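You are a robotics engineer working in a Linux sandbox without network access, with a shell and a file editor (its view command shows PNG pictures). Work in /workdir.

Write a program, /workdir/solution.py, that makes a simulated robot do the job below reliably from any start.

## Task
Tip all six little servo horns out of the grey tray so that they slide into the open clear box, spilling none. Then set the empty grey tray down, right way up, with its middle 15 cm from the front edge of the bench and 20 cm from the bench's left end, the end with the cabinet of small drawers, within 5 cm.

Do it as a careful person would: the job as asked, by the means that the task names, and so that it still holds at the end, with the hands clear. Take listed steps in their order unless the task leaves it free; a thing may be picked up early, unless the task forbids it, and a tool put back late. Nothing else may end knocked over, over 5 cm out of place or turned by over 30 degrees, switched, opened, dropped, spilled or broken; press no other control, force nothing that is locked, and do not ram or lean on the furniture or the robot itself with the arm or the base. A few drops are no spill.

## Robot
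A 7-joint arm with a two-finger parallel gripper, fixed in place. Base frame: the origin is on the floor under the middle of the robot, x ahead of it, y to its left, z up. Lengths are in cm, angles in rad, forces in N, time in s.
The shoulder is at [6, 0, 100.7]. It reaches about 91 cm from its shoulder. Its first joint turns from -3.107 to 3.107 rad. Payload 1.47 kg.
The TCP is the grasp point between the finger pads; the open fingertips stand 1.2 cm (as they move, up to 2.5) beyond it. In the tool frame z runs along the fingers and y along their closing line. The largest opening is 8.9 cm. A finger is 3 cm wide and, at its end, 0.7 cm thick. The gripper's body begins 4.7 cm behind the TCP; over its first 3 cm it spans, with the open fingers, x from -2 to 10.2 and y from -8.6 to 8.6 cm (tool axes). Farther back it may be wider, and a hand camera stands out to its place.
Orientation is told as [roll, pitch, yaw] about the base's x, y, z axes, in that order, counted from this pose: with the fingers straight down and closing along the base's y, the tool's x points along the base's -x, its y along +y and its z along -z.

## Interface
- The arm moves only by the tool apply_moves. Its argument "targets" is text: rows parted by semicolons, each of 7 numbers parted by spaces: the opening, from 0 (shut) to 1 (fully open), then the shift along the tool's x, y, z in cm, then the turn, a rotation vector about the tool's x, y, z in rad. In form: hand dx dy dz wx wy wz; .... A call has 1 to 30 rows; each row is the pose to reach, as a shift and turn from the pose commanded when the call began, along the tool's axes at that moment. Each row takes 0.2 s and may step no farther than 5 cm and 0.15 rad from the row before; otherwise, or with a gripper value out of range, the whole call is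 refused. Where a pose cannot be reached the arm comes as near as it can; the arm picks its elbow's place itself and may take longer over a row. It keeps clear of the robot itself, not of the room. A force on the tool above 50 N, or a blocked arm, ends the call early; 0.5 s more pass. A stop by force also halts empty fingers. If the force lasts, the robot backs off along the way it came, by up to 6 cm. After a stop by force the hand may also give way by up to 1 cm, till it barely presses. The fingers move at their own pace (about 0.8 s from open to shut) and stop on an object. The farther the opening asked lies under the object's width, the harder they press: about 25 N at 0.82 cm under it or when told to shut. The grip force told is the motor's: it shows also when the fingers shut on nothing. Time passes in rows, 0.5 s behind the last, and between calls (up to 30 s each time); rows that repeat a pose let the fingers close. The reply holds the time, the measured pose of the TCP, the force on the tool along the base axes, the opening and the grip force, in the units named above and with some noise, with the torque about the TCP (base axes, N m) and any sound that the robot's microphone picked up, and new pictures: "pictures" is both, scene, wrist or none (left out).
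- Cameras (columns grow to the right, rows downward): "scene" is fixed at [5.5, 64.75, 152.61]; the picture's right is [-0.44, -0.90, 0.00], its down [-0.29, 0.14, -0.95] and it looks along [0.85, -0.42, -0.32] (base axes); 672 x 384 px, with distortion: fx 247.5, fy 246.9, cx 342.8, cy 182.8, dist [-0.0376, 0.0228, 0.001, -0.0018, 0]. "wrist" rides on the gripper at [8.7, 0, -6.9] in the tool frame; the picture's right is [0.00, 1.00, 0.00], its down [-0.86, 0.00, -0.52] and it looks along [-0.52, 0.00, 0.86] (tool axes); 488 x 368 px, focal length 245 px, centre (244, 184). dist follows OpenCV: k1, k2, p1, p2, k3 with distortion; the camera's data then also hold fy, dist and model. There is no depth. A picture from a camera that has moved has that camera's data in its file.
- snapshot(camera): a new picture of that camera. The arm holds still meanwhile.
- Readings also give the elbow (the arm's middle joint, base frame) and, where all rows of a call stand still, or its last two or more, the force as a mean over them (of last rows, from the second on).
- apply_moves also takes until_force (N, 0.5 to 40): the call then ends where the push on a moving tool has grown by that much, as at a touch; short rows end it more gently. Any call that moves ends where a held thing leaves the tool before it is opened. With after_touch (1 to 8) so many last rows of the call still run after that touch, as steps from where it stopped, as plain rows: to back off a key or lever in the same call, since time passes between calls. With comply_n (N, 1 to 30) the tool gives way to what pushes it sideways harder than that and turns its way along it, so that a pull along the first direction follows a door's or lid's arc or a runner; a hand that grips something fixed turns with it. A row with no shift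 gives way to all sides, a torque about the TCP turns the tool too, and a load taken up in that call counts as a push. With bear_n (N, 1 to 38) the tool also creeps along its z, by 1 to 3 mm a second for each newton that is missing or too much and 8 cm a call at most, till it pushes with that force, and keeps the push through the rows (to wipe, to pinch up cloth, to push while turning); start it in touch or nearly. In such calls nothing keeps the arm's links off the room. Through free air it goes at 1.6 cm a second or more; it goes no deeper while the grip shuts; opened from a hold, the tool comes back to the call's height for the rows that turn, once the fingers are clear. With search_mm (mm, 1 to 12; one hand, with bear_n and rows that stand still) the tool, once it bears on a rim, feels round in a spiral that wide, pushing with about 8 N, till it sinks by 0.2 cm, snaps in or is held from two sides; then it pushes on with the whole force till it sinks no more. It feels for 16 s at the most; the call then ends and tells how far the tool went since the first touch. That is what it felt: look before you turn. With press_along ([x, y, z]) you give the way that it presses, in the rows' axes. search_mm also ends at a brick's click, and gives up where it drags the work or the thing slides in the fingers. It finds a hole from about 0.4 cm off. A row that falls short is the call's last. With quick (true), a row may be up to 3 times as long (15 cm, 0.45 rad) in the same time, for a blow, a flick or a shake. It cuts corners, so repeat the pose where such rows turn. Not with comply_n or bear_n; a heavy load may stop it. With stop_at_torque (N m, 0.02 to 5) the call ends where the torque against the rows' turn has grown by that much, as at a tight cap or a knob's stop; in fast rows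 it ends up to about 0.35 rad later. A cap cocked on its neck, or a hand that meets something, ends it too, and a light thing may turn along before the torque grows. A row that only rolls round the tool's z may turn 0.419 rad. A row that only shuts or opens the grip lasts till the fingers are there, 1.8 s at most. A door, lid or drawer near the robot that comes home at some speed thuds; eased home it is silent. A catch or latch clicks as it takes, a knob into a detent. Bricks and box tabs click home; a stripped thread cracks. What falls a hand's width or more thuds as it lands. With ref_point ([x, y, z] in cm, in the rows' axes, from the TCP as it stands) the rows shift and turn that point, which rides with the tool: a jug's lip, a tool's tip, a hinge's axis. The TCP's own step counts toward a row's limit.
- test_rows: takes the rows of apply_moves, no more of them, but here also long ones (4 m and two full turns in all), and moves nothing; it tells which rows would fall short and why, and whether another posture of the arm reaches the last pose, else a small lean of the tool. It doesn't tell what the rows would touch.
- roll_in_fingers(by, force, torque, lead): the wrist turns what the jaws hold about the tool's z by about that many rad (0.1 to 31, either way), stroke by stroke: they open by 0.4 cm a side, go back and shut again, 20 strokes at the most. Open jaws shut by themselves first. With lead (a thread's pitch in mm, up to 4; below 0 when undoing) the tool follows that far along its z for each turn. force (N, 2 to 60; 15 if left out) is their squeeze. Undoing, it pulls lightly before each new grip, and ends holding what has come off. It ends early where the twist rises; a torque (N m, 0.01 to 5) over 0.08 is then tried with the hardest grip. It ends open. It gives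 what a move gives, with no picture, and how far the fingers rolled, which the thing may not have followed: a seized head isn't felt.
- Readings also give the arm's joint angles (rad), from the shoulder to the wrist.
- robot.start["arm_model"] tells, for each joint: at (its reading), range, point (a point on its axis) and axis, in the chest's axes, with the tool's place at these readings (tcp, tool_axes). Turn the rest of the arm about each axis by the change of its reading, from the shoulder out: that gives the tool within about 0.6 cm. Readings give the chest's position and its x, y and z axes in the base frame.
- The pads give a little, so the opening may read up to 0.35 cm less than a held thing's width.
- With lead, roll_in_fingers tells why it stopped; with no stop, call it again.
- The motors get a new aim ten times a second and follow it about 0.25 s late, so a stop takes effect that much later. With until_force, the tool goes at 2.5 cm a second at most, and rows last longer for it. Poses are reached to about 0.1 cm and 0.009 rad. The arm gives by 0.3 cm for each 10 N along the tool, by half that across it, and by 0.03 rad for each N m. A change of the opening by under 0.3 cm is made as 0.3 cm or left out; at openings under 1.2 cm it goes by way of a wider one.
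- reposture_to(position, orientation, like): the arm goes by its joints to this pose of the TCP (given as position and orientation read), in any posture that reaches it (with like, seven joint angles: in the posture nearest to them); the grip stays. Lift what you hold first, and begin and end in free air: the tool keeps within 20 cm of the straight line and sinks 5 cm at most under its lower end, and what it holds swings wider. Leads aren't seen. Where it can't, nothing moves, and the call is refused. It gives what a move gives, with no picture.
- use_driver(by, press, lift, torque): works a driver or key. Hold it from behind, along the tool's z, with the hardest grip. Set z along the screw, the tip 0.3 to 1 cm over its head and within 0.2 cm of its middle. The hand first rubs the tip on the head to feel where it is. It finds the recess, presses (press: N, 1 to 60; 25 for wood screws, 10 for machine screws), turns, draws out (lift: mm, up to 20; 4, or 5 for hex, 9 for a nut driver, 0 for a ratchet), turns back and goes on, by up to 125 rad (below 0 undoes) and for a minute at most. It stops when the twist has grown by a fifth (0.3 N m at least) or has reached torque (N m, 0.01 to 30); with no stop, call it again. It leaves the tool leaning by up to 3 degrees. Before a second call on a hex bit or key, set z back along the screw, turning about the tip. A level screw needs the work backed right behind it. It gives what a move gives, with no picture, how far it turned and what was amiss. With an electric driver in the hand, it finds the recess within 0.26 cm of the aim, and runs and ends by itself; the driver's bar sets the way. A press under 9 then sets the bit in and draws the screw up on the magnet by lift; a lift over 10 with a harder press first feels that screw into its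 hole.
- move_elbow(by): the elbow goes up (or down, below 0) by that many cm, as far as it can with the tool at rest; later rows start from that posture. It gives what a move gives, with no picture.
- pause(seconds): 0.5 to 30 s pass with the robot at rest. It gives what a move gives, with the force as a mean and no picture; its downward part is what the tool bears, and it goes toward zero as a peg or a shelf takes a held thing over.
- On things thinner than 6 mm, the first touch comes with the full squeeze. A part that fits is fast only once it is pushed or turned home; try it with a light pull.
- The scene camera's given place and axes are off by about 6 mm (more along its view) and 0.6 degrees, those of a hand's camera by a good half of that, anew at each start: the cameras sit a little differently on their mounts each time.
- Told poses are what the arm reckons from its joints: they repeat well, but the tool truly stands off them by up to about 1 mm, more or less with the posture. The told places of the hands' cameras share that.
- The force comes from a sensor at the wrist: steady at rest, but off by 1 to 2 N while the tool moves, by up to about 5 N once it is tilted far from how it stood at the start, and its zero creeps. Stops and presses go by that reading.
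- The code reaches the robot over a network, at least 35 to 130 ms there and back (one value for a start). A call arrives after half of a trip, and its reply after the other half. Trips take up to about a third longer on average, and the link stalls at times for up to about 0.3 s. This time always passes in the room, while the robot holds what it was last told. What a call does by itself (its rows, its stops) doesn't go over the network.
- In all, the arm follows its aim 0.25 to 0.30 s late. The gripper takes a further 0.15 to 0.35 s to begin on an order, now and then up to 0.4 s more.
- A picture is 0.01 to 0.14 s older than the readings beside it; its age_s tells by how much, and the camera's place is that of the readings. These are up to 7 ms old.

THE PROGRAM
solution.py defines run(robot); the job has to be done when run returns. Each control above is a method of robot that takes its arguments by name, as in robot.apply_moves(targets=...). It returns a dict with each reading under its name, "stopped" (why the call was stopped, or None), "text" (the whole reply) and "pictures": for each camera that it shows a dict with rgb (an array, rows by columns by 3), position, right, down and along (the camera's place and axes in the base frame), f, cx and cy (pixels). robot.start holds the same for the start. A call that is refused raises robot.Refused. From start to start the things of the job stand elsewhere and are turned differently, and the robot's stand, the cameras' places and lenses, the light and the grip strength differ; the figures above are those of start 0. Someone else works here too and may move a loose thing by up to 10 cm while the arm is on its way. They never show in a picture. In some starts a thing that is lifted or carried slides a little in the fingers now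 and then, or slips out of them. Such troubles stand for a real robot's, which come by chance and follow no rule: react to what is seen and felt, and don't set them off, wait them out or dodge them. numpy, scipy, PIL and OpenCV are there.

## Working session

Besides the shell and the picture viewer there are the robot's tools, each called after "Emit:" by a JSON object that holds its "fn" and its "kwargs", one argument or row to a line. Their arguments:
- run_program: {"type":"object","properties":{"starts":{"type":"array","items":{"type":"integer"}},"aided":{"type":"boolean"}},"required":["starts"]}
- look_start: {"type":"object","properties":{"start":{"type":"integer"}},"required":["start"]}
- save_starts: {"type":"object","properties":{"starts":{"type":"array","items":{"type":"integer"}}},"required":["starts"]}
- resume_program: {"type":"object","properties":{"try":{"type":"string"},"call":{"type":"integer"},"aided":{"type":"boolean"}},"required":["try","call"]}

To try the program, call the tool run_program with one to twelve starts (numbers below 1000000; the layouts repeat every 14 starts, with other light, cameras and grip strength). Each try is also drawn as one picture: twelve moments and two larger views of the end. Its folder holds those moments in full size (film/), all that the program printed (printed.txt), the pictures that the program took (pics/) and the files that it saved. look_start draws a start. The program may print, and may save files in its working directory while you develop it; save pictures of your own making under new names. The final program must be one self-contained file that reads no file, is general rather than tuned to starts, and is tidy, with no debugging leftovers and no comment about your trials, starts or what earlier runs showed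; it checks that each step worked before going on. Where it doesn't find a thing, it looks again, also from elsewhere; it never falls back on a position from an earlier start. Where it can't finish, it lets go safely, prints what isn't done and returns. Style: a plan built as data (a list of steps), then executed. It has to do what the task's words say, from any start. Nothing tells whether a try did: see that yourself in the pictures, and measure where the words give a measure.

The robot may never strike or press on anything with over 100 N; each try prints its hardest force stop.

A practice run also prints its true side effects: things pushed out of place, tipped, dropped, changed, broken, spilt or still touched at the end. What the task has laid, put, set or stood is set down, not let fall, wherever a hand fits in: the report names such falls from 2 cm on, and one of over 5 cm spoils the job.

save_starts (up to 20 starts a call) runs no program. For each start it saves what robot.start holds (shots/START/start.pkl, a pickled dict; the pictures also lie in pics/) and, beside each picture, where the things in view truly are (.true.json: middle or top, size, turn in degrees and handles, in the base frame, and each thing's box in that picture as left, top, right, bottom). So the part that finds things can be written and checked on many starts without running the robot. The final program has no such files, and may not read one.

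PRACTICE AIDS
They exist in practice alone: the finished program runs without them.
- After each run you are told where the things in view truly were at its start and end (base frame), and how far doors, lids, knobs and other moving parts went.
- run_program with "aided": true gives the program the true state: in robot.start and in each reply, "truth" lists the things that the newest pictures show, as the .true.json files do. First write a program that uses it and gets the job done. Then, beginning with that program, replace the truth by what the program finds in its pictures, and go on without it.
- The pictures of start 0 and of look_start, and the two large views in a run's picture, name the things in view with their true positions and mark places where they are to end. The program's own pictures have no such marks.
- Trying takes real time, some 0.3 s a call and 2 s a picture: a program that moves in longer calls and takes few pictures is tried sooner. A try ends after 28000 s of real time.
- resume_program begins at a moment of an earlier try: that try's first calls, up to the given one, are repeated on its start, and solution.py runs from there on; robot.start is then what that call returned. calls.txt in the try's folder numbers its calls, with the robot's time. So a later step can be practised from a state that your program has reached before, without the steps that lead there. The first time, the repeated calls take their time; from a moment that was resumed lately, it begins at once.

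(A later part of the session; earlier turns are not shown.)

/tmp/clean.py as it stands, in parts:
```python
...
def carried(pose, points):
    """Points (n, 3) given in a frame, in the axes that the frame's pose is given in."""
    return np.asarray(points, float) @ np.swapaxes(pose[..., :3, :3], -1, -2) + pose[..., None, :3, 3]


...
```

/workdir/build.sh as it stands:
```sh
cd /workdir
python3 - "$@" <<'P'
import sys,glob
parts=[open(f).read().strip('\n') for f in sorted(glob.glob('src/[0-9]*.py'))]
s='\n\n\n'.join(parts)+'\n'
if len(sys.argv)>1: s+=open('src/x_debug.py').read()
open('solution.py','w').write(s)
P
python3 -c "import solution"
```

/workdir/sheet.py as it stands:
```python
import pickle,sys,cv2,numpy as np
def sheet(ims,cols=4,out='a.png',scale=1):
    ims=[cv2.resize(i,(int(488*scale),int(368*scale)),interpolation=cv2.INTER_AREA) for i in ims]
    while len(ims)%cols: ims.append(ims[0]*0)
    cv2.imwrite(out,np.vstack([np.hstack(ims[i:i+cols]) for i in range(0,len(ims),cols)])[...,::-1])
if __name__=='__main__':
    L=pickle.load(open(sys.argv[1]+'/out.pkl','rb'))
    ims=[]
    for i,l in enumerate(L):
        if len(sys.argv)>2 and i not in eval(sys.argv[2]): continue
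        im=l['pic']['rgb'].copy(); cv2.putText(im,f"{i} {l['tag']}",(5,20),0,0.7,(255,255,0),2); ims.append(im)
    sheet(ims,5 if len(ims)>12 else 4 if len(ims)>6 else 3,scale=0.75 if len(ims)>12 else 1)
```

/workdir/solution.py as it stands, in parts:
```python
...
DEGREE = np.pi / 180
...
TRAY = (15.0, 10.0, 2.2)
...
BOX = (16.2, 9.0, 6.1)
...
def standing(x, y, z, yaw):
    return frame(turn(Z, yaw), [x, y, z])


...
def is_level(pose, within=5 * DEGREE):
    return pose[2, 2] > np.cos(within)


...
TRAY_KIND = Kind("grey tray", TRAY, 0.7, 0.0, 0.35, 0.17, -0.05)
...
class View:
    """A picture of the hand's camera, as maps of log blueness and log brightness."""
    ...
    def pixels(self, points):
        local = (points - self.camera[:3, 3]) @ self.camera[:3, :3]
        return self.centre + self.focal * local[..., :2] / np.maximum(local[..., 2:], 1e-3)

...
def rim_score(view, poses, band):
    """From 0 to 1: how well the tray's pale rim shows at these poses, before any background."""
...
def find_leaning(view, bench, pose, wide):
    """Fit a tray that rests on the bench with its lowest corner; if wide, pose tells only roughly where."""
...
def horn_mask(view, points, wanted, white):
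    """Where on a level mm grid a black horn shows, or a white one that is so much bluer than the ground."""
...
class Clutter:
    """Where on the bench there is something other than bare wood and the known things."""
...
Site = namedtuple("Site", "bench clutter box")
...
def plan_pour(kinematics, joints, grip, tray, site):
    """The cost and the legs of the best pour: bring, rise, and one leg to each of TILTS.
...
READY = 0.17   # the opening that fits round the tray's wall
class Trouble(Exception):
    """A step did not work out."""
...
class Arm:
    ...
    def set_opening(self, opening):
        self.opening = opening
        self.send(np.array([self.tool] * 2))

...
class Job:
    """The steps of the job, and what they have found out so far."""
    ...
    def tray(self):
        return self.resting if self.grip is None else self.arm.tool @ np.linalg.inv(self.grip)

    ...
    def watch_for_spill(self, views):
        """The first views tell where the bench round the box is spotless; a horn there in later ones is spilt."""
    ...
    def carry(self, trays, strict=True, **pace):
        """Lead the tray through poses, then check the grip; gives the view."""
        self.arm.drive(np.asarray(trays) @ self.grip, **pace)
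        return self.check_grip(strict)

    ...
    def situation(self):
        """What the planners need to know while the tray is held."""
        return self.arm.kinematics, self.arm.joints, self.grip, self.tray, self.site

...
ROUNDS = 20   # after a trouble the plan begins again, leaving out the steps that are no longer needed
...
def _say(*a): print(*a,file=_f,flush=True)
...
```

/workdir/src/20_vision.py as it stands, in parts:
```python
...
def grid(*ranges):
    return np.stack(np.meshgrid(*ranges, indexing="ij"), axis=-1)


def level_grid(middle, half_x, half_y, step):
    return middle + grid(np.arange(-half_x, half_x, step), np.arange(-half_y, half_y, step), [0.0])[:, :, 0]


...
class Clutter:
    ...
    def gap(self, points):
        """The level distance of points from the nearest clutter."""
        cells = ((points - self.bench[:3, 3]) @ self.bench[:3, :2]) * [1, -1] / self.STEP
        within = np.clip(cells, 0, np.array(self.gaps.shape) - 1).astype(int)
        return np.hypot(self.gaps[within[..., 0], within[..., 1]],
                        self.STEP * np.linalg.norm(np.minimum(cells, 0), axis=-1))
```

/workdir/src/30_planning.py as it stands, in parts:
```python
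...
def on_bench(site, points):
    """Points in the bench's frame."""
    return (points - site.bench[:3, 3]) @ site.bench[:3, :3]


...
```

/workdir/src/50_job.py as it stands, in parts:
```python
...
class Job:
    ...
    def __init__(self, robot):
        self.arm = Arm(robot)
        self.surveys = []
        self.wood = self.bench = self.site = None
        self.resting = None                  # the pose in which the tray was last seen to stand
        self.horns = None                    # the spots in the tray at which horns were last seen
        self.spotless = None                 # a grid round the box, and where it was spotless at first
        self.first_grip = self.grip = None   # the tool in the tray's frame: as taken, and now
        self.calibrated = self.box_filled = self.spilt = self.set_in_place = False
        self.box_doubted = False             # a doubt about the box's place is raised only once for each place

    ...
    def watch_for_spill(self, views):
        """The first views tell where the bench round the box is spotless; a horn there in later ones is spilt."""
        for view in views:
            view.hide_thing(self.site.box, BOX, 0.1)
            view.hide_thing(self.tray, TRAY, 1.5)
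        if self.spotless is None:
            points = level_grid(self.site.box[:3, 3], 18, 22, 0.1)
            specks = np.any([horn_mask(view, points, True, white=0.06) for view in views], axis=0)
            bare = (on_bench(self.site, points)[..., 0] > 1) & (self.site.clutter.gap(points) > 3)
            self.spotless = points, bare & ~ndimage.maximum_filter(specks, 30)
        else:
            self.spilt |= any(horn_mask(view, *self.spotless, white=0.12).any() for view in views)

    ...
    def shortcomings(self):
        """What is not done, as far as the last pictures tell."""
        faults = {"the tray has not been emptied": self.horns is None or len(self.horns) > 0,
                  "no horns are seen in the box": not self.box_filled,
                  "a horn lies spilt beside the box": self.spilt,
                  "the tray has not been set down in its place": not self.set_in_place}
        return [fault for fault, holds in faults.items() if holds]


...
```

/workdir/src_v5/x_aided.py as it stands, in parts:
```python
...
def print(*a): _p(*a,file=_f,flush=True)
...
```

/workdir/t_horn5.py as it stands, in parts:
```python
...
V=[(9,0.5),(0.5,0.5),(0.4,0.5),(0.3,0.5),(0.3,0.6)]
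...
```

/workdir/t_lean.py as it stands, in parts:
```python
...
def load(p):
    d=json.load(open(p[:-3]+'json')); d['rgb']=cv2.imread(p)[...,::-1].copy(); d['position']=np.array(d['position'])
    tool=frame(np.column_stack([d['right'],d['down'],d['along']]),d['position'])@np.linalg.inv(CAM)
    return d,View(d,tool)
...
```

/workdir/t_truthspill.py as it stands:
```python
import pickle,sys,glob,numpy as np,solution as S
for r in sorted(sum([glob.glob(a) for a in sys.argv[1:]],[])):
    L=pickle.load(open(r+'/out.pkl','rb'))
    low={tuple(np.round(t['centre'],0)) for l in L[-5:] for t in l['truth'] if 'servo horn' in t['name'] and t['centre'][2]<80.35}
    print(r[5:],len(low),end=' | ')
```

View /workdir/a.png

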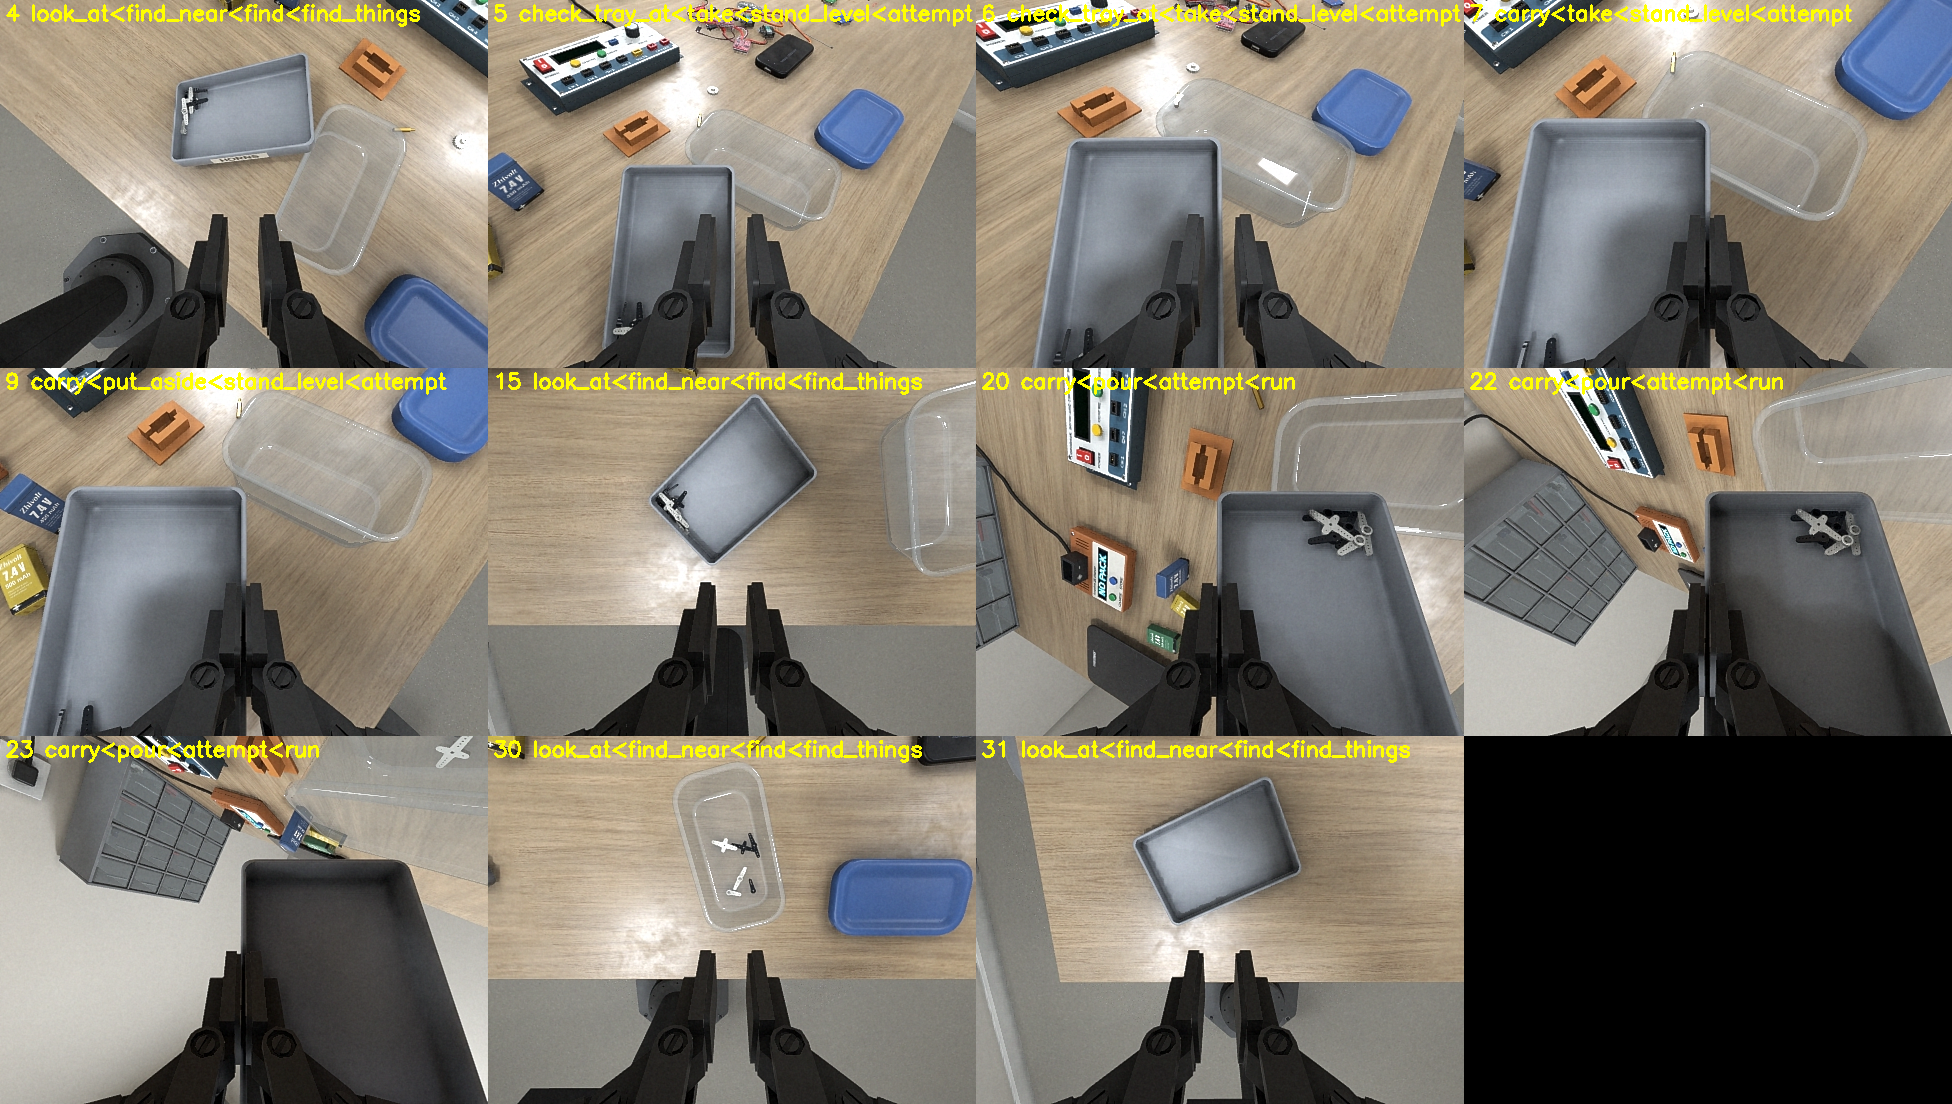

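```bash
cd /workdir && cat > drop.sh <<'E'
bash build.sh dbg
cat >> solution.py <<'P'
_pour=Job.pour; _done=[]
def _drop(self):
    if _done: return _pour(self)
    _done.append(1)
    cost,(bring,rise,reach,gather,aim,empty)=plan_pour(*self.situation())
    k=int(abs(self.site.box[1,3])*1000)%5
    path=np.concatenate([bring,rise,reach,gather])[:len(bring)+len(rise)+[1,2,3,4,8][k]]
    self.carry(path); _say('DROP',k,self.tray[:3,3]); self.arm.set_opening(READY); raise Trouble('test drop')
PLAN=[s._replace(action=_drop) if 'tip the' in s.title else s for s in PLAN]; ROUNDS=5
P
E
bash drop.sh
```

```text
(no output)
```

Emit:
{"fn": "run_program", "kwargs": {
  "starts": [0,1,2,3,4,5,6,8],
  "aided": true
}}

```text
start 0: the program ran to its end; ended at 139 s after 83 calls; force stops 0; side effects: none; picture: runs/025_start0/film.png
truly, at the start (base frame, cm): horn tray middle [58.9, -7.1, 81.1], turned -93.0 degrees; spares box middle [59.1, -26.9, 83.0], turned -152.0 degrees; cross servo horn middle [56.4, -11.6, 80.6], turned -23.0 degrees; cross servo horn middle [60.8, -11.8, 80.6], turned 52.0 degrees; workbench front strip top [57.5, -55.0, 80.0], turned -90.0 degrees
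truly, at the end (base frame, cm): horn tray middle [60.6, 14.4, 81.3], turned -77.0 degrees; spares box middle [59.1, -27.1, 83.0], turned -152.0 degrees; workbench front strip top [57.5, -55.0, 80.0], turned -90.0 degrees; battery pack middle [75.8, 0.8, 80.7], turned -104.0 degrees; battery pack middle [79.4, 8.9, 80.7], turned -81.0 degrees; parts scale middle [84.0, 22.5, 80.9], turned -90.0 degrees; battery charger middle [92.0, 1.0, 82.5], turned -90.0 degrees
truly, parts that move: parts scale tare button slides from 0 (shut) to 2 (open) mm: -0 at the start, -0 to -0 on the way, -0 at the end; centre button slides from 0 (shut) to 2 (open) mm: -0 at the start, -0 to -0 on the way, -0 at the end; tester power switch turns from 0 (shut) to 24 (open) degrees: -0 at the start, -0 to -0 on the way, -0 at the end; sweep button slides from 0 (shut) to 2 (open) mm: -0 at the start, -0 to -0 on the way, -0 at the end; store button slides from 0 (shut) to 2 (open) mm: -0 at the start, -0 to -0 on the way, -0 at the end; charge button slides from 0 (shut) to 2 (open) mm: -0 at the start, -0 to -0 on the way, -0 at the end
Could not tip the horns into the box: test drop.
Done: the tray stands empty in its place; horns show in the box and none beside it.

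start 1: the program ran to its end; ended at 137 s after 88 calls; force stops 0; side effects: horn on the floor; picture: runs/025_start1/film.png
truly, at the start (base frame, cm): horn tray middle [65.0, -2.0, 81.1], turned 0.0 degrees; spares box middle [57.3, -14.6, 83.0], turned -173.0 degrees; workbench front strip top [62.5, -60.0, 80.0], turned -90.0 degrees
truly, at the end (base frame, cm): horn tray middle [66.1, 9.8, 81.1], turned -109.0 degrees; spares box middle [57.3, -14.7, 83.0], turned -173.0 degrees; single servo horn middle [62.0, -13.1, 80.6], turned -97.0 degrees; double servo horn middle [53.9, -15.1, 80.6], turned 113.0 degrees; cross servo horn middle [52.1, -15.6, 80.6], turned 112.0 degrees; double servo horn middle [57.4, 19.3, 80.2], turned 117.0 degrees; cross servo horn middle [54.5, -17.2, 80.6], turned 53.0 degrees; workbench front strip top [62.5, -60.0, 80.0], turned -90.0 degrees; parts scale tare button middle [80.4, 12.0, 81.9], slid to -0.0 (shut 0.0, open 0.2); battery pack middle [84.4, 3.9, 80.7], turned -81.0 degrees; battery pack middle [80.8, -4.2, 80.7], turned -104.0 degrees; battery pack middle [83.5, -10.0, 82.9], turned -80.0 degrees; parts scale middle [89.0, 17.5, 80.9], turned -90.0 degrees; battery charger middle [97.0, -4.0, 82.5], turned -90.0 degrees
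truly, parts that move: parts scale tare button slides from 0 (shut) to 2 (open) mm: -0 at the start, -0 to -0 on the way, -0 at the end
Could not tip the horns into the box: test drop.
Done: the tray stands empty in its place; horns show in the box and none beside it.

start 2: the program ran to its end; ended at 135 s after 84 calls; force stops 0; side effects: none; picture: runs/025_start2/film.png
truly, at the start (base frame, cm): horn tray middle [67.1, 2.2, 81.1], turned 2.0 degrees; spares box middle [70.6, -15.3, 83.0], turned 119.0 degrees; cross servo horn middle [71.8, 0.1, 80.6], turned 72.0 degrees; double servo horn middle [67.0, 4.4, 80.6], turned 122.0 degrees; cross servo horn middle [71.6, 4.5, 80.6], turned 147.0 degrees; workbench front strip top [67.5, -55.0, 80.0], turned -90.0 degrees
truly, at the end (base frame, cm): horn tray middle [71.0, 14.4, 81.1], turned -56.0 degrees; spares box middle [70.6, -15.3, 83.0], turned 119.0 degrees; workbench front strip top [67.5, -55.0, 80.0], turned -90.0 degrees; battery pack middle [85.8, 0.8, 80.7], turned -104.0 degrees; battery pack middle [89.4, 8.9, 80.7], turned -81.0 degrees; parts scale middle [94.0, 22.5, 80.9], turned -90.0 degrees; battery charger middle [102.0, 1.0, 82.5], turned -90.0 degrees
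truly, parts that move: parts scale tare button slides from 0 (shut) to 2 (open) mm: -0 at the start, -0 to -0 on the way, -0 at the end; pulse knob turns from 0 (shut) to 270 (open) degrees: 67.5 at the start, 67.5 to 67.5 on the way, 67.5 at the end; store button slides from 0 (shut) to 2 (open) mm: -0 at the start, -0 to -0 on the way, -0 at the end; charge button slides from 0 (shut) to 2 (open) mm: -0 at the start, -0 to -0 on the way, -0 at the end; tester power switch turns from 0 (shut) to 24 (open) degrees: -0 at the start, -0 to -0 on the way, -0 at the end; centre button slides from 0 (shut) to 2 (open) mm: -0 at the start, -0 to -0 on the way, -0 at the end; sweep button slides from 0 (shut) to 2 (open) mm: -0 at the start, -0 to -0 on the way, -0 at the end
Could not tip the horns into the box: test drop.
Done: the tray stands empty in its place; horns show in the box and none beside it.

start 3: the program ran to its end; ended at 263 s after 154 calls; force stops 0; side effects: horn on the floor; picture: runs/025_start3/film.png
truly, at the start (base frame, cm): horn tray middle [56.9, -2.0, 81.1], turned -54.0 degrees; spares box middle [62.0, -19.9, 83.0], turned -161.0 degrees; double servo horn middle [55.1, -3.3, 80.6], turned -9.0 degrees; cross servo horn middle [57.8, -7.0, 80.6], turned 16.0 degrees; cross servo horn middle [61.4, -4.4, 80.6], turned 91.0 degrees; workbench front strip top [57.5, -55.0, 80.0], turned -90.0 degrees
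truly, at the end (base frame, cm): horn tray middle [61.1, 14.7, 81.2], turned -79.0 degrees; spares box middle [62.0, -19.9, 83.0], turned -161.0 degrees; double servo horn middle [62.5, 6.3, 80.3], turned -28.0 degrees; workbench front strip top [57.5, -55.0, 80.0], turned -90.0 degrees; battery pack middle [75.8, 0.8, 80.7], turned -104.0 degrees; battery pack middle [79.4, 8.9, 80.7], turned -81.0 degrees; battery pack middle [78.5, -5.0, 82.9], turned -80.0 degrees; parts scale middle [84.0, 22.5, 80.9], turned -90.0 degrees; battery charger middle [92.0, 1.0, 82.5], turned -90.0 degrees
truly, parts that move: parts scale tare button slides from 0 (shut) to 2 (open) mm: -0 at the start, -0 to -0 on the way, -0 at the end; pulse knob turns from 0 (shut) to 270 (open) degrees: 67.5 at the start, 67.5 to 67.5 on the way, 67.5 at the end; store button slides from 0 (shut) to 2 (open) mm: -0 at the start, -0 to -0 on the way, -0 at the end; centre button slides from 0 (shut) to 2 (open) mm: -0 at the start, -0 to -0 on the way, -0 at the end; charge button slides from 0 (shut) to 2 (open) mm: -0 at the start, -0 to -0 on the way, -0 at the end; tester power switch turns from 0 (shut) to 24 (open) degrees: -0 at the start, -0 to -0 on the way, -0 at the end
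Could not tip the horns into the box: test drop.
Could not set the tray down in its place: the tray has slid in the fingers.
Could not pick up the tray: the tray is no longer where it was.
Done: the tray stands empty in its place; horns show in the box and none beside it.

start 4: the program ran to its end; ended at 201 s after 128 calls; force stops 0; side effects: none; picture: runs/025_start4/film.png
truly, at the start (base frame, cm): horn tray middle [63.4, -9.1, 81.1], turned -68.0 degrees; spares box middle [67.9, -29.1, 83.0], turned 73.0 degrees; double servo horn middle [61.4, -9.9, 80.6], turned -23.0 degrees; cross servo horn middle [63.1, -14.2, 80.6], turned 2.0 degrees; double servo horn middle [65.4, -8.3, 80.6], turned 52.0 degrees; cross servo horn middle [67.2, -12.5, 80.6], turned 77.0 degrees; workbench front strip top [62.5, -60.0, 80.0], turned -90.0 degrees
truly, at the end (base frame, cm): horn tray middle [65.3, 9.0, 81.1], turned 32.0 degrees; spares box middle [67.9, -29.1, 83.0], turned 73.0 degrees; workbench front strip top [62.5, -60.0, 80.0], turned -90.0 degrees; battery pack middle [80.8, -4.2, 80.7], turned -104.0 degrees; battery pack middle [84.4, 3.9, 80.7], turned -81.0 degrees; battery pack middle [83.6, -10.0, 82.9], turned -78.0 degrees; parts scale middle [89.0, 17.5, 80.9], turned -90.0 degrees; battery charger middle [97.0, -4.0, 82.5], turned -90.0 degrees
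truly, parts that move: parts scale tare button slides from 0 (shut) to 2 (open) mm: -0 at the start, -0 to -0 on the way, -0 at the end; tester power switch turns from 0 (shut) to 24 (open) degrees: -0 at the start, -0 to -0 on the way, -0 at the end; centre button slides from 0 (shut) to 2 (open) mm: -0 at the start, -0 to -0 on the way, -0 at the end; sweep button slides from 0 (shut) to 2 (open) mm: -0 at the start, -0 to -0 on the way, -0 at the end; pulse knob turns from 0 (shut) to 270 (open) degrees: 67.5 at the start, 67.5 to 67.5 on the way, 67.5 at the end
Could not pick up the tray: the tray has slid in the fingers.
Could not tip the horns into the box: test drop.
Could not pick up the tray: the finger did not come down to the tray's floor.
Done: the tray stands empty in its place; horns show in the box and none beside it.

start 5: the program ran to its end; ended at 196 s after 131 calls; force stops 0; side effects: none; picture: runs/025_start5/film.png
truly, at the start (base frame, cm): horn tray middle [65.0, -11.7, 81.1], turned 21.0 degrees; spares box middle [65.0, -25.0, 83.0], turned 0.0 degrees; cross servo horn middle [70.1, -12.1, 80.6], turned 91.0 degrees; workbench front strip top [62.5, -60.0, 80.0], turned -90.0 degrees
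truly, at the end (base frame, cm): horn tray middle [65.3, 10.0, 81.1], turned -62.0 degrees; spares box middle [65.0, -25.1, 83.0], turned 1.0 degrees; workbench front strip top [62.5, -60.0, 80.0], turned -90.0 degrees; parts scale tare button middle [80.4, 12.0, 81.9], slid to -0.0 (shut 0.0, open 0.2); battery pack middle [84.4, 4.0, 80.7], turned -81.0 degrees; battery pack middle [80.8, -4.2, 80.7], turned -104.0 degrees; parts scale middle [89.0, 17.5, 80.9], turned -90.0 degrees; battery charger middle [97.0, -4.0, 82.5], turned -90.0 degrees
truly, parts that move: parts scale tare button slides from 0 (shut) to 2 (open) mm: -0 at the start, -0 to -0 on the way, -0 at the end; tester power switch turns from 0 (shut) to 24 (open) degrees: -0 at the start, -0 to -0 on the way, -0 at the end; store button slides from 0 (shut) to 2 (open) mm: -0 at the start, -0 to -0 on the way, -0 at the end; charge button slides from 0 (shut) to 2 (open) mm: -0 at the start, -0 to -0 on the way, -0 at the end
Could not tip the horns into the box: test drop.
Could not set the tray down in its place: stopped in row 15: the held thing left the tool; the commanded pose is now the measured one.
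Could not pick up the tray: the tray has slid in the fingers.
Done: the tray stands empty in its place; horns show in the box and none beside it.

start 6: the program ran to its end; ended at 247 s after 147 calls; force stops 0; side effects: horn on the floor; picture: runs/025_start6/film.png
truly, at the start (base frame, cm): horn tray middle [56.5, -0.8, 81.1], turned -115.0 degrees; spares box middle [56.2, -22.8, 83.0], turned 120.0 degrees; double servo horn middle [54.5, 0.1, 80.6], turned -70.0 degrees; cross servo horn middle [52.6, -4.0, 80.6], turned -45.0 degrees; cross servo horn middle [56.5, -5.9, 80.6], turned 30.0 degrees; workbench front strip top [57.5, -55.0, 80.0], turned -90.0 degrees
truly, at the end (base frame, cm): horn tray middle [60.3, 14.3, 81.1], turned -132.0 degrees; spares box middle [56.2, -22.8, 83.0], turned 120.0 degrees; single servo horn middle [48.2, 8.6, 80.2], turned 65.0 degrees; double servo horn middle [46.7, 5.5, 80.2], turned -165.0 degrees; workbench front strip top [57.5, -55.0, 80.0], turned -90.0 degrees; battery pack middle [75.8, 0.8, 80.7], turned -104.0 degrees; battery pack middle [79.4, 8.9, 80.7], turned -81.0 degrees; battery pack middle [78.5, -5.0, 82.9], turned -80.0 degrees; parts scale middle [84.0, 22.5, 80.9], turned -90.0 degrees; battery charger middle [92.0, 1.0, 82.5], turned -90.0 degrees
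truly, parts that move: parts scale tare button slides from 0 (shut) to 2 (open) mm: -0 at the start, -0 to -0 on the way, -0 at the end; centre button slides from 0 (shut) to 2 (open) mm: -0 at the start, -0 to -0 on the way, -0 at the end; sweep button slides from 0 (shut) to 2 (open) mm: -0 at the start, -0 to -0 on the way, -0 at the end
Could not tip the horns into the box: test drop.
Could not tip the horns into the box: the tray is not seen in the fingers.
Could not set the tray down in its place: the tray has slid in the fingers.
Could not put the tray aside: stopped in row 7: the held thing left the tool; the commanded pose is now the measured one.
Could not pick up the tray: the tray is no longer where it was.
Done: the tray stands empty in its place; horns show in the box and none beside it.

start 8: the program ran to its end; ended at 133 s after 83 calls; force stops 0; side effects: none; picture: runs/025_start8/film.png
truly, at the start (base frame, cm): horn tray middle [71.4, -1.3, 81.1], turned -5.0 degrees; spares box middle [58.6, -21.9, 83.0], turned -90.0 degrees; cross servo horn middle [75.8, -3.9, 80.6], turned 65.0 degrees; workbench front strip top [67.5, -55.0, 80.0], turned -90.0 degrees
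truly, at the end (base frame, cm): horn tray middle [69.5, 16.0, 81.1], turned -58.0 degrees; spares box middle [58.5, -22.0, 83.0], turned -89.0 degrees; double servo horn middle [77.7, 6.5, 80.2], turned 80.0 degrees; workbench front strip top [67.5, -55.0, 80.0], turned -90.0 degrees; parts scale tare button middle [85.4, 17.0, 81.9], slid to -0.0 (shut 0.0, open 0.2); battery pack middle [89.4, 9.0, 80.7], turned -81.0 degrees; parts scale middle [94.0, 22.5, 80.9], turned -90.0 degrees
truly, parts that move: parts scale tare button slides from 0 (shut) to 2 (open) mm: -0 at the start, -0 to -0 on the way, -0 at the end; charge button slides from 0 (shut) to 2 (open) mm: -0 at the start, -0 to -0 on the way, -0 at the end; store button slides from 0 (shut) to 2 (open) mm: -0 at the start, -0 to -0 on the way, -0 at the end; pulse knob turns from 0 (shut) to 270 (open) degrees: 67.5 at the start, 67.5 to 67.5 on the way, 67.5 at the end; centre button slides from 0 (shut) to 2 (open) mm: -0 at the start, -0 to -0 on the way, -0 at the end; sweep button slides from 0 (shut) to 2 (open) mm: -0 at the start, -0 to -0 on the way, -0 at the end; tester power switch turns from 0 (shut) to 24 (open) degrees: -0 at the start, -0 to -0 on the way, -0 at the end
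Could not tip the horns into the box: test drop.
Done: the tray stands empty in its place; horns show in the box and none beside it.
```

```bash
cd /workdir && for s in 0 1 2 3 4 5 6 8; do echo "== $s"; grep -A4 DROP runs/025_start$s/log.txt | grep -E "DROP|find_near" | cut -c1-120; grep -E "tilt [1-9][0-9]*$|stand_level" runs/025_start$s/log.txt | cut -c1-120; done; echo; grep -A22 DROP runs/025_start4/log.txt | cut -c1-190; cat t_spill2.py
```

```text
== 0
DROP 2 [ 60.18 -14.81  89.81]
16 find_near t 67.2 [ 59.03 -27.17  80.1 ] 27.5 tilt 0
17 find_near t 69.8 [ 63.34 -11.43  80.1 ] 105.3 tilt 0
== 1
DROP 3 [57.42 -4.07 90.02]
18 find_near t 67.1 [ 57.14 -14.53  79.86] 7.0 tilt 0
19 find_near t 69.7 [58.4  -1.3  79.86] 113.1 tilt 0
== 2
DROP 4 [73.13 -5.64 91.54]
16 find_near t 62.7 [ 70.67 -15.29  79.88] 119.1 tilt 0
17 find_near t 65.3 [75.57 -0.19 79.88] 116.7 tilt 0
== 3
DROP 2 [60.86 -8.38 89.69]
16 find_near t 65.6 [ 61.89 -19.98  79.89] 19.8 tilt 0
18 find_near t 73.4 [62.39 -6.42 83.07] 133.0 tilt 24
18 find_near t 73.4 [62.39 -6.42 83.07] 133.0 tilt 24
27 stand_level t 115.0 ok
== 4
DROP 4 [ 72.07 -20.61  91.76]
25 find_near t 102.6 [ 67.96 -29.15  80.09] 72.7 tilt 0
26 find_near t 104.3 [ 76.41 -15.81  80.09] 106.1 tilt 0
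== 5
DROP 4 [ 59.33 -16.91  91.38]
16 find_near t 59.6 [ 65.   -25.11  79.78] 1.2 tilt 0
17 find_near t 61.5 [ 60.09 -12.11  79.78] 151.2 tilt 0
== 6
DROP 0 [58.15 -5.75 89.03]
16 find_near t 66.1 [ 56.18 -22.83  80.03] 120.4 tilt 0
17 find_near t 68.3 [56.04 -3.85 80.03] 40.7 tilt 0
== 8
DROP 2 [ 66.37 -12.09  89.74]
16 find_near t 60.9 [ 58.5  -21.99  79.95] 90.5 tilt 0
17 find_near t 63.5 [71.28 -8.61 79.95] 97.5 tilt 0

DROP 4 [ 72.07 -20.61  91.76]
22 make_safe t 96.5 ok
25 find_near t 102.6 [ 67.96 -29.15  80.09] 72.7 tilt 0
26 find_near t 104.3 [ 76.41 -15.81  80.09] 106.1 tilt 0
26 find_things t 104.3 horns 379 box False spilt False
   pickup (19.95, -74, array([ 0. , -4.8,  0.5]), 45)
28 take TROUBLE the finger did not come down to the tray's floor t 117.7 tcp [ 72.08 -17.14  83.96] q [ 0.18  0.75 -0.36  1.56 -0.79  0.71  1.78]
28 pick_up TROUBLE the finger did not come down to the tray's floor t 117.7 tcp [ 72.08 -17.14  83.96] q [ 0.18  0.75 -0.36  1.56 -0.79  0.71  1.78]
28 make_safe t 120.9 ok
31 find_near t 127.5 [ 68.05 -29.14  80.09] 72.7 tilt 0
32 find_near t 130.1 [ 76.56 -16.1   80.09] 106.6 tilt 0
32 find_things t 130.1 horns 386 box False spilt False
   pickup (20.71, -73, array([-2. , -4.8,  0.5]), 35)
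35 carry t 147.6 corner [-1.01 -4.88  0.63] lean 29 tilt 6 z 82.0 w 0.28 err [ 0.04 -0.    0.22]
35 take t 147.6 ok
35 pick_up t 147.6 ok
36 carry t 151.0 corner [-0.98 -4.88  0.57] lean 30 tilt 1 z 83.1 w 0.28 err [ 0.05 -0.01  0.21]
37 carry t 158.3 corner [-1.04 -4.91  0.73] lean 30 tilt 50 z 94.8 w 0.28 err [0.01 0.09 0.06]
37 check_box t 158.3 ok
38 carry t 161.2 corner [-1.05 -4.87  0.75] lean 30 tilt 67 z 95.6 w 0.28 err [-0.03  0.1  -0.04]
39 carry t 164.3 corner [-1.09 -4.91  0.69] lean 30 tilt 85 z 95.7 w 0.28 err [-0.02  0.09 -0.08]
40 carry t 168.9 corner [-1.02 -4.87  0.66] lean 30 tilt 122 z 95.5 w 0.28 err [-0.01  0.   -0.13]
41 carry t 176.1 corner [-1.01 -4.83  0.69] lean 30 tilt 50 z 94.8 w 0.28 err [0.08 0.1  0.06]
import sys,glob,pickle,re,time,numpy as np
import solution as S
from solution import *
from multiprocessing import Pool
def one(r):
    try: L=pickle.load(open(r+'/out.pkl','rb')); T=open(r+'/log.txt').read().split('\n')
    except Exception: return r+' -'
    wood=L[-1]['wood']; bench=L[-1]['bench']; V=lambda i:View(L[i]['pic'],L[i]['tool'],L[i]['mount'])
    near=[]; out=[]; j=Job.__new__(Job); j.grip=None; j.site=None; j.spotless=None
    for t in T:
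        m=re.match(r'(\d+) find_near t \S+ \[\s*(\S+)\s+(\S+)\s+(\S+?)\s*\] (\S+)',t)
        if m: near.append((int(m[1])-1,standing(float(m[2]),float(m[3]),float(m[4]),float(m[5])*DEGREE)))
        if re.match(r'\d+ find_things t',t) and len(out)<6:
            (ib,box),(it,tray)=near[-2:]
            sv=[i for i in range(it) if 'survey' in L[i]['tag']][-2:]
            j.resting=tray; j.spilt=False
            site=Site(bench,Clutter([V(i) for i in sv],wood,bench,[(tray,TRAY),(box,BOX)]),box)
            j.site=site
            j.watch_for_spill([V(i) for i in (ib,it,*sv)]); out.append('X' if j.spilt else '.')
    return r[5:]+' '+''.join(out)
if __name__=='__main__':
    R=sorted(sum([glob.glob(a) for a in sys.argv[1:]],[])); t=time.time()
    with Pool(2) as p: res=p.map(one,R)
    print(' | '.join(res)); print(time.time()-t)
```

```bash
cd /workdir && python3 - <<'E'
def sub(f,a,b):
    s=open(f).read(); assert s.count(a)==1,(f,a,s.count(a)); open(f,'w').write(s.replace(a,b))
J='src/50_job.py'
sub(J,'''        """The first views tell where the bench round the box is spotless; a horn there in later ones is spilt."""''',
'''        """The first views tell where the bench's front is spotless; a horn there in later ones is spilt."""''')
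sub(J,'''            points = level_grid(self.site.box[:3, 3], 18, 22, 0.1)
''','''            past_box = on_bench(self.site, self.site.box[:3, 3])[1] - 22
            points = carried(self.bench, grid(np.arange(1.5, 34, 0.1), np.arange(past_box, -2, 0.1), [0.0])[:, :, 0])
''')
sub(J,'''            bare = (on_bench(self.site, points)[..., 0] > 1) & (self.site.clutter.gap(points) > 3)
            self.spotless = points, bare & ~ndimage.maximum_filter(specks, 30)
''','''            self.spotless = points, (self.site.clutter.gap(points) > 3) & ~ndimage.maximum_filter(specks, 30)
''')
sub(J,"# a grid round the box, and where it was spotless at first","# a grid on the bench, and where it was spotless at first")
sub(J,"a horn lies spilt beside the box","a horn lies spilt on the bench")
sub(J,"horns show in the box and none beside it.","horns show in the box and none on the bench.")
E
sed -i 's/j.site=site$/j.site=site; j.bench=bench/' t_spill2.py; bash build.sh; OMP_NUM_THREADS=1 timeout 570 python3 t_spill2.py 'runs/025_*' 'runs/018_*'
```

```text
018_start58 .. | 018_start80 .. | 018_start81 ... | 018_start82 .. | 018_start83 .. | 018_start84 .. | 018_start85 .. | 018_start86 .. | 018_start87 .. | 018_start88 ... | 018_start89 .... | 018_start94 .... | 025_start0 .X. | 025_start1 .X. | 025_start2 ... | 025_start3 .XX.X. | 025_start4 ..... | 025_start5 ..... | 025_start6 .XXXXX | 025_start8 .XX
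104.91990327835083
```

```bash
cd /workdir && python3 t_truthspill.py 'runs/025_*' 'runs/01[678]_start58'; echo; cat > t_spill5.py <<'E'
import sys,glob,pickle,re,time,numpy as np,cv2
import solution as S
from solution import *
from sheet import sheet
r=sys.argv[1]; L=pickle.load(open(r+'/out.pkl','rb')); T=open(r+'/log.txt').read().split('\n')
wood=L[-1]['wood']; bench=L[-1]['bench']; V=lambda i:View(L[i]['pic'],L[i]['tool'],L[i]['mount'])
near=[]; j=Job.__new__(Job); j.grip=None; j.site=None; j.spotless=None; j.bench=bench; ims=[]
for t in T:
    m=re.match(r'(\d+) find_near t \S+ \[\s*(\S+)\s+(\S+)\s+(\S+?)\s*\] (\S+)',t)
    if m: near.append((int(m[1])-1,standing(float(m[2]),float(m[3]),float(m[4]),float(m[5])*DEGREE)))
    if re.match(r'\d+ find_things t',t):
        (ib,box),(it,tray)=near[-2:]; sv=[i for i in range(it) if 'survey' in L[i]['tag']][-2:]
        j.resting=tray; j.spilt=False; j.site=Site(bench,Clutter([V(i) for i in sv],wood,bench,[(tray,TRAY),(box,BOX)]),box)
        first=j.spotless is None; vs=[V(i) for i in (ib,it,*sv)]; j.watch_for_spill(vs)
        if first: continue
        for i,v in zip((ib,it,*sv),vs):
            m=horn_mask(v,*j.spotless,white=0.12)
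            if m.any():
                P=j.spotless[0][m]; print(i,m.sum(),P.mean(0).round(1)); im=L[i]['pic']['rgb'].copy()
                for q in v.pixels(P[::10]): cv2.circle(im,tuple(int(x) for x in q),12,(255,0,0),1)
                ims.append(im)
if ims: sheet(ims[:6],3)
E
OMP_NUM_THREADS=1 python3 t_spill5.py runs/025_start0
```

```text
016_start58 2 | 017_start58 2 | 018_start58 0 | 025_start0 0 | 025_start1 1 | 025_start2 0 | 025_start3 1 | 025_start4 0 | 025_start5 0 | 025_start6 2 | 025_start8 1 | 
16 99 [64.2 11.3 80.1]
```

View /workdir/a.png

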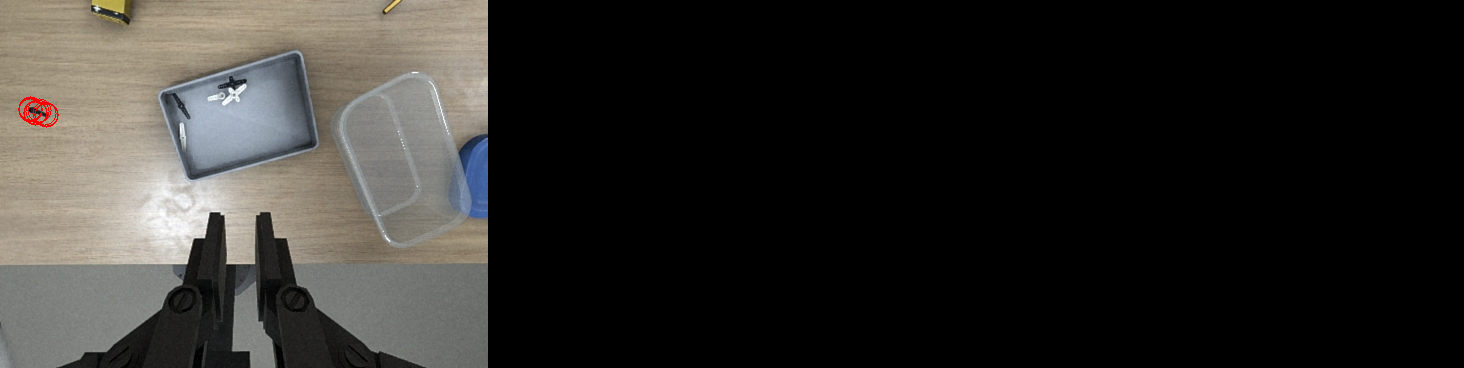

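```bash
cd /workdir && OMP_NUM_THREADS=1 timeout 570 python3 t_spill2.py 'runs/016_*' 'runs/017_*' 'runs/022_*' 'runs/024_*' 'runs/015_*'
```

```text
runs/015_start41 - | 016_start40 .. | 016_start41 ...... | 016_start56 .. | 016_start57 .. | 016_start58 .XXX | 016_start59 .. | 016_start60 .... | 016_start61 .. | 016_start62 .. | 016_start63 .. | 016_start64 ..... | 016_start67 .. | 017_start41 .. | 017_start58 .XX.XX | 017_start68 .... | 017_start69 .. | 017_start70 ... | 017_start71 .. | 017_start72 .. | 017_start73 .. | 017_start74 .... | 017_start75 .. | 017_start76 .. | 017_start77 .. | 022_start1007 ... | 024_start1007 ...
125.16199517250061
```

```bash
cd /workdir && bash build.sh && awk 'length>115 {print FILENAME": "FNR": "length}' src/[0-9]*.py; python3 - <<'E'
import ast,re,collections
s=open('solution.py').read(); t=ast.parse(s)
names=set()
for n in ast.walk(t):
    if isinstance(n,(ast.FunctionDef,ast.ClassDef)): names.add(n.name)
    if isinstance(n,ast.Name) and isinstance(n.ctx,ast.Store): names.add(n.id)
    if isinstance(n,ast.Attribute) and isinstance(n.ctx,ast.Store): names.add(n.attr)
    if isinstance(n,ast.arg): names.add(n.arg)
print('used once:',[n for n in names if len(re.findall(r'\b'+n+r'\b',s))<2])
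print(len(s.split('\n')), [w for w in ('open(','pickle','truth','debug','start 0','trial') if w in s])
E
diff -r src_v5 src
```

```text
src/50_job.py: 125: 117
used once: ['run']
1140 []
diff -r src_v5/10_geometry.py src/10_geometry.py
37a38,45
> def levelled(pose, height):
>     return standing(*pose[:2, 3], height, yaw_of(pose))
> 
> 
> def is_level(pose, within=5 * DEGREE):
>     return pose[2, 2] > np.cos(within)
> 
> 
diff -r src_v5/20_vision.py src/20_vision.py
234a235,255
> def find_leaning(view, bench, pose, wide):
>     """Fit a tray that rests on the bench with its lowest corner; if wide, pose tells only roughly where."""
>     def poses(values):
>         rotation = turn(Z, values[..., 2]) @ turn(Y, values[..., 3]) @ turn(X, values[..., 4])
>         height = bench[2, 3] + np.abs(rotation[..., 2, :2]) @ TRAY[:2] / 2
>         return frame(rotation, np.stack([values[..., 0], values[..., 1], height], axis=-1))
> 
>     guesses = np.r_[pose[:2, 3], Rotation.from_matrix(pose[:3, :3]).as_euler("ZYX")][None]
>     if wide:
>         slides, slopes = np.arange(-3, 3.1, 1), np.arange(-40, 41, 10) * DEGREE
>         guesses = guesses + grid(slides, slides, [-0.2, -0.1, 0, 0.1, 0.2], slopes, slopes).reshape(-1, 5)
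>         guesses = guesses[np.argsort(-rim_score(view, poses(guesses), 0.6))[:12]]
>     fits = []
>     for guess in guesses:
>         for band in (0.4, 0.2, 0.12) if wide else (0.2, 0.12):
>             steps = band * np.array([0.5, 0.5, 0.06, 0.15, 0.15])
>             guess, score = climb(lambda v: rim_score(view, poses(v), band), guess, steps, 0)
>         fits.append(Sighting(poses(guess), score))
>     return max(fits, key=lambda fit: fit.score)
> 
> 
diff -r src_v5/30_planning.py src/30_planning.py
11c11
< PINCH_PLACES = np.arange(-4, 3.1, 0.25)        # along that wall, from its middle
---
> PINCH_PLACES = np.arange(-4, 1.6, 0.25)        # along that wall, from its middle
119,121c119,122
<     """Tray poses: just off the bench, then away from its edge and from the box."""
<     shifts = np.array([[x, y, 1.5] for x in (0, -2, 2, 4, 6) for y in (0, -2, 2)])
<     choices = shifted(tray, shifts)
---
>     """Level tray poses: just off what it rests on, then away from the bench's edge and from the box."""
>     underside = carried(tray, block_corners(TRAY) * [1, 1, 0])
>     shifts = np.array([[x, y, 0] for x in (0, -2, 2, 4, 6) for y in (0, -2, 2)])
>     choices = shifted(levelled(tray, underside[:, 2].max() + 1.5), shifts)
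216,217c217,218
<     below = standing(*tray[:2, 3], site.bench[2, 3], yaw_of(tray))
<     return (tray[2, 2] > np.cos(15 * DEGREE) and tray_room(site, below) > 0.8 and not edge_cost(site, below, 6)
---
>     below = levelled(tray, site.bench[2, 3])
>     return (is_level(tray, 15 * DEGREE) and tray_room(site, below) > 0.8 and not edge_cost(site, below, 6)
228c229
<         hover = shifted(pose, HOVER * Z)
---
>         hover = shifted(pose, HOVER * pose[:3, 2])
233c234
<         path = np.concatenate([[hover], between(hover, pose, 4), lift])
---
>         path = np.concatenate([[hover], between(hover, pose, 4), between(pose, lift[0], 4), lift[1:]])
diff -r src_v5/40_arm.py src/40_arm.py
67a68,73
>     def withdraw(self, height):
>         """Rise straight up, and at the end also toward the shoulder, where the arm has more reach."""
>         inward = (self.kinematics.points[0] - self.tool[:3, 3]) * [1, 1, 0]
>         inward /= np.linalg.norm(inward)
>         self.drive([shifted(self.tool, height * way) for way in (0.6 * Z, Z + 0.3 * inward)], step=2.0)
> 
diff -r src_v5/50_job.py src/50_job.py
24c24
<         self.spotless = None                 # a grid round the box, and where it was spotless at first
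---
>         self.spotless = None                 # a grid on the bench, and where it was spotless at first
73c73
<             sighting = view and search(view, self.wood, kind, pose[:3, 3], 12, 12)
---
>             sighting = view and self.sight(view, kind, pose)
79a80,88
>     def sight(self, view, kind, pose):
>         """The best match for a thing near a pose; a tray whose rim doesn't fit a standing one may be leaning."""
>         sighting = search(view, self.wood, kind, np.r_[pose[:2, 3], self.bench[2, 3]], 12, 12)
>         if kind is TRAY_KIND and sighting.score > 0.4 and rim_score(view, sighting.pose, 0.3) < 0.7:
>             leaning = find_leaning(view, self.bench, sighting.pose, wide=True)
>             if self.calibrated and not is_level(leaning.pose):
>                 return leaning
>         return sighting
> 
105,106c114,115
<         clutter = Clutter(self.surveys, self.wood, self.bench, [(self.tray, TRAY), (box, BOX)])
<         self.site = Site(self.bench, clutter, box)
---
>         known = [(levelled(self.tray, self.bench[2, 3]), TRAY), (box, BOX)]
>         self.site = Site(self.bench, Clutter(self.surveys, self.wood, self.bench, known), box)
110c119
<         """The first views tell where the bench round the box is spotless; a horn there in later ones is spilt."""
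---
>         """The first views tell where the bench's front is spotless; a horn there in later ones is spilt."""
115c124,125
<             points = level_grid(self.site.box[:3, 3], 18, 22, 0.1)
---
>             past_box = on_bench(self.site, self.site.box[:3, 3])[1] - 22
>             points = carried(self.bench, grid(np.arange(1.5, 34, 0.1), np.arange(past_box, -2, 0.1), [0.0])[:, :, 0])
117,118c127
<             bare = (on_bench(self.site, points)[..., 0] > 1) & (self.site.clutter.gap(points) > 3)
<             self.spotless = points, bare & ~ndimage.maximum_filter(specks, 30)
---
>             self.spotless = points, (self.site.clutter.gap(points) > 3) & ~ndimage.maximum_filter(specks, 30)
123,124c132,135
<         """The standing tray's pose as seen from where the hand is, if it hasn't been moved."""
<         sighting = refine(self.arm.view(), self.wood, TRAY_KIND, expected, least=0.5)
---
>         """The resting tray's pose as seen from where the hand is, if it hasn't been moved."""
>         view = self.arm.view()
>         sighting = (refine(view, self.wood, TRAY_KIND, expected, least=0.5) if is_level(expected)
>                     else find_leaning(view, self.bench, expected, wide=False))
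136c147
<     def check_result(self):
---
>     def look_again(self):
138a150,152
> 
>     def check_result(self):
>         self.look_again()
152c166
<         if strict and depth_of(self.grip) < FIRM_DEPTH and self.tray[2, 2] > np.cos(40 * DEGREE):
---
>         if strict and depth_of(self.grip) < FIRM_DEPTH and is_level(self.tray, 40 * DEGREE):
160a175,181
>     def stand_level(self):
>         self.take(plan_to_free_place)
>         self.put_aside()
>         self.look_again()
>         if not is_level(self.tray):
>             raise Trouble("it still leans")
> 
161a183,186
>         self.take(plan_pour if len(self.horns) else plan_to_goal)
> 
>     def take(self, plan_onward):
>         """Pinch a long wall of the tray, with a grip that suits what follows, and lift it."""
163,165c188,189
<         onward = plan_pour if len(self.horns) else plan_to_goal
<         pickup = plan_pickup(arm.kinematics, self.tray, self.horns, self.site, onward)
<         if pickup is None or not arm.settle_at(shifted(pickup.tray @ pickup.grip, HOVER * Z)):
---
>         pickup = plan_pickup(arm.kinematics, self.tray, self.horns, self.site, plan_onward)
>         if pickup is None or not arm.settle_at(pickup.tray @ shifted(pickup.grip, HOVER * Z)):
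168c192
<         arm.drive([shifted(tray @ pickup.grip, 2.7 * Z)], step=2.0)
---
>         arm.drive([tray @ shifted(pickup.grip, 2.7 * Z)], step=2.0)
170,171c194,197
<         arm.drive([shifted(tray @ pickup.grip, 2.5 * Z)])
<         if not arm.feel_down(1.7, step=0.3, force=3.0):
---
>         arm.drive([tray @ shifted(pickup.grip, 2.5 * Z)])
>         if not is_level(tray):   # it would give way to a touch
>             arm.drive([tray @ shifted(pickup.grip, 0.2 * Z)], step=0.4)
>         elif not arm.feel_down(1.7, step=0.3, force=3.0):
223,224c249
<         x, y, z = self.tray[:3, 3]
<         self.carry([standing(x, y, min(z, top + 1.3), yaw_of(self.tray))], strict=False)
---
>         self.carry([levelled(self.tray, min(self.tray[2, 3], top + 1.3))], strict=False)
238c263
<             self.arm.drive([shifted(self.arm.tool, np.clip(24 - self.finger_height(), 0, 12) * Z)], step=2.0)
---
>             self.arm.withdraw(np.clip(24 - self.finger_height(), 0, 12))
254c279
<                   "a horn lies spilt beside the box": self.spilt,
---
>                   "a horn lies spilt on the bench": self.spilt,
273a299
>     Step("stand the leaning tray level", Job.stand_level, lambda job: not is_level(job.tray)),
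290c316
<           else "Done: the tray stands empty in its place; horns show in the box and none beside it.")
---
>           else "Done: the tray stands empty in its place; horns show in the box and none on the bench.")
diff -r src_v5/x_debug.py src/x_debug.py
43c43
<     return None if r is None else f"{r[0][:3,3]} {yaw_of(r[0])/DEGREE:.1f}"
---
>     return None if r is None else f"{r[0][:3,3]} {yaw_of(r[0])/DEGREE:.1f} tilt {np.arccos(r[0][2,2])/DEGREE:.0f}"
48c48
< for _n in ('pick_up','set_down','put_in_place','put_aside','check_result','make_safe','check_box'): _wrap(_n,lambda j,r:'ok')
---
> for _n in ('take','stand_level','pick_up','set_down','put_in_place','put_aside','check_result','make_safe','check_box'): _wrap(_n,lambda j,r:'ok')
```

```bash
cd /workdir && python3 - <<'E'
def sub(f,a,b):
    s=open(f).read(); assert s.count(a)==1,(f,a,s.count(a)); open(f,'w').write(s.replace(a,b))
J='src/50_job.py'
sub(J,'''            points = carried(self.bench, grid(np.arange(1.5, 34, 0.1), np.arange(past_box, -2, 0.1), [0.0])[:, :, 0])
''','''            strip = grid(np.arange(1.5, 34, 0.1), np.arange(past_box, -2, 0.1), [0.0])[:, :, 0]
            points = carried(self.bench, strip)
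''')
sub(J,'''        if kind is TRAY_KIND and sighting.score > 0.4 and rim_score(view, sighting.pose, 0.3) < 0.7:
            leaning = find_leaning(view, self.bench, sighting.pose, wide=True)
            if self.calibrated and not is_level(leaning.pose):
                return leaning
        return sighting
''','''        may_lean = kind is TRAY_KIND and self.calibrated and sighting.score > 0.4
        if may_lean and rim_score(view, sighting.pose, 0.3) < 0.7:
            leaning = find_leaning(view, self.bench, sighting.pose, wide=True)
            return sighting if is_level(leaning.pose) else leaning
        return sighting
''')
E
bash build.sh && awk 'length>115' solution.py; rm -rf src_v6; cp -r src src_v6; md5sum solution.py; tail -5 solution.py
```

```text
c1513438f46609233a54f35728620f32  solution.py
            break
        attempt("take the hand away", job.make_safe)
    faults = job.shortcomings()
    print(f"Not done: {'; '.join(faults)}." if faults
          else "Done: the tray stands empty in its place; horns show in the box and none on the bench.")
```

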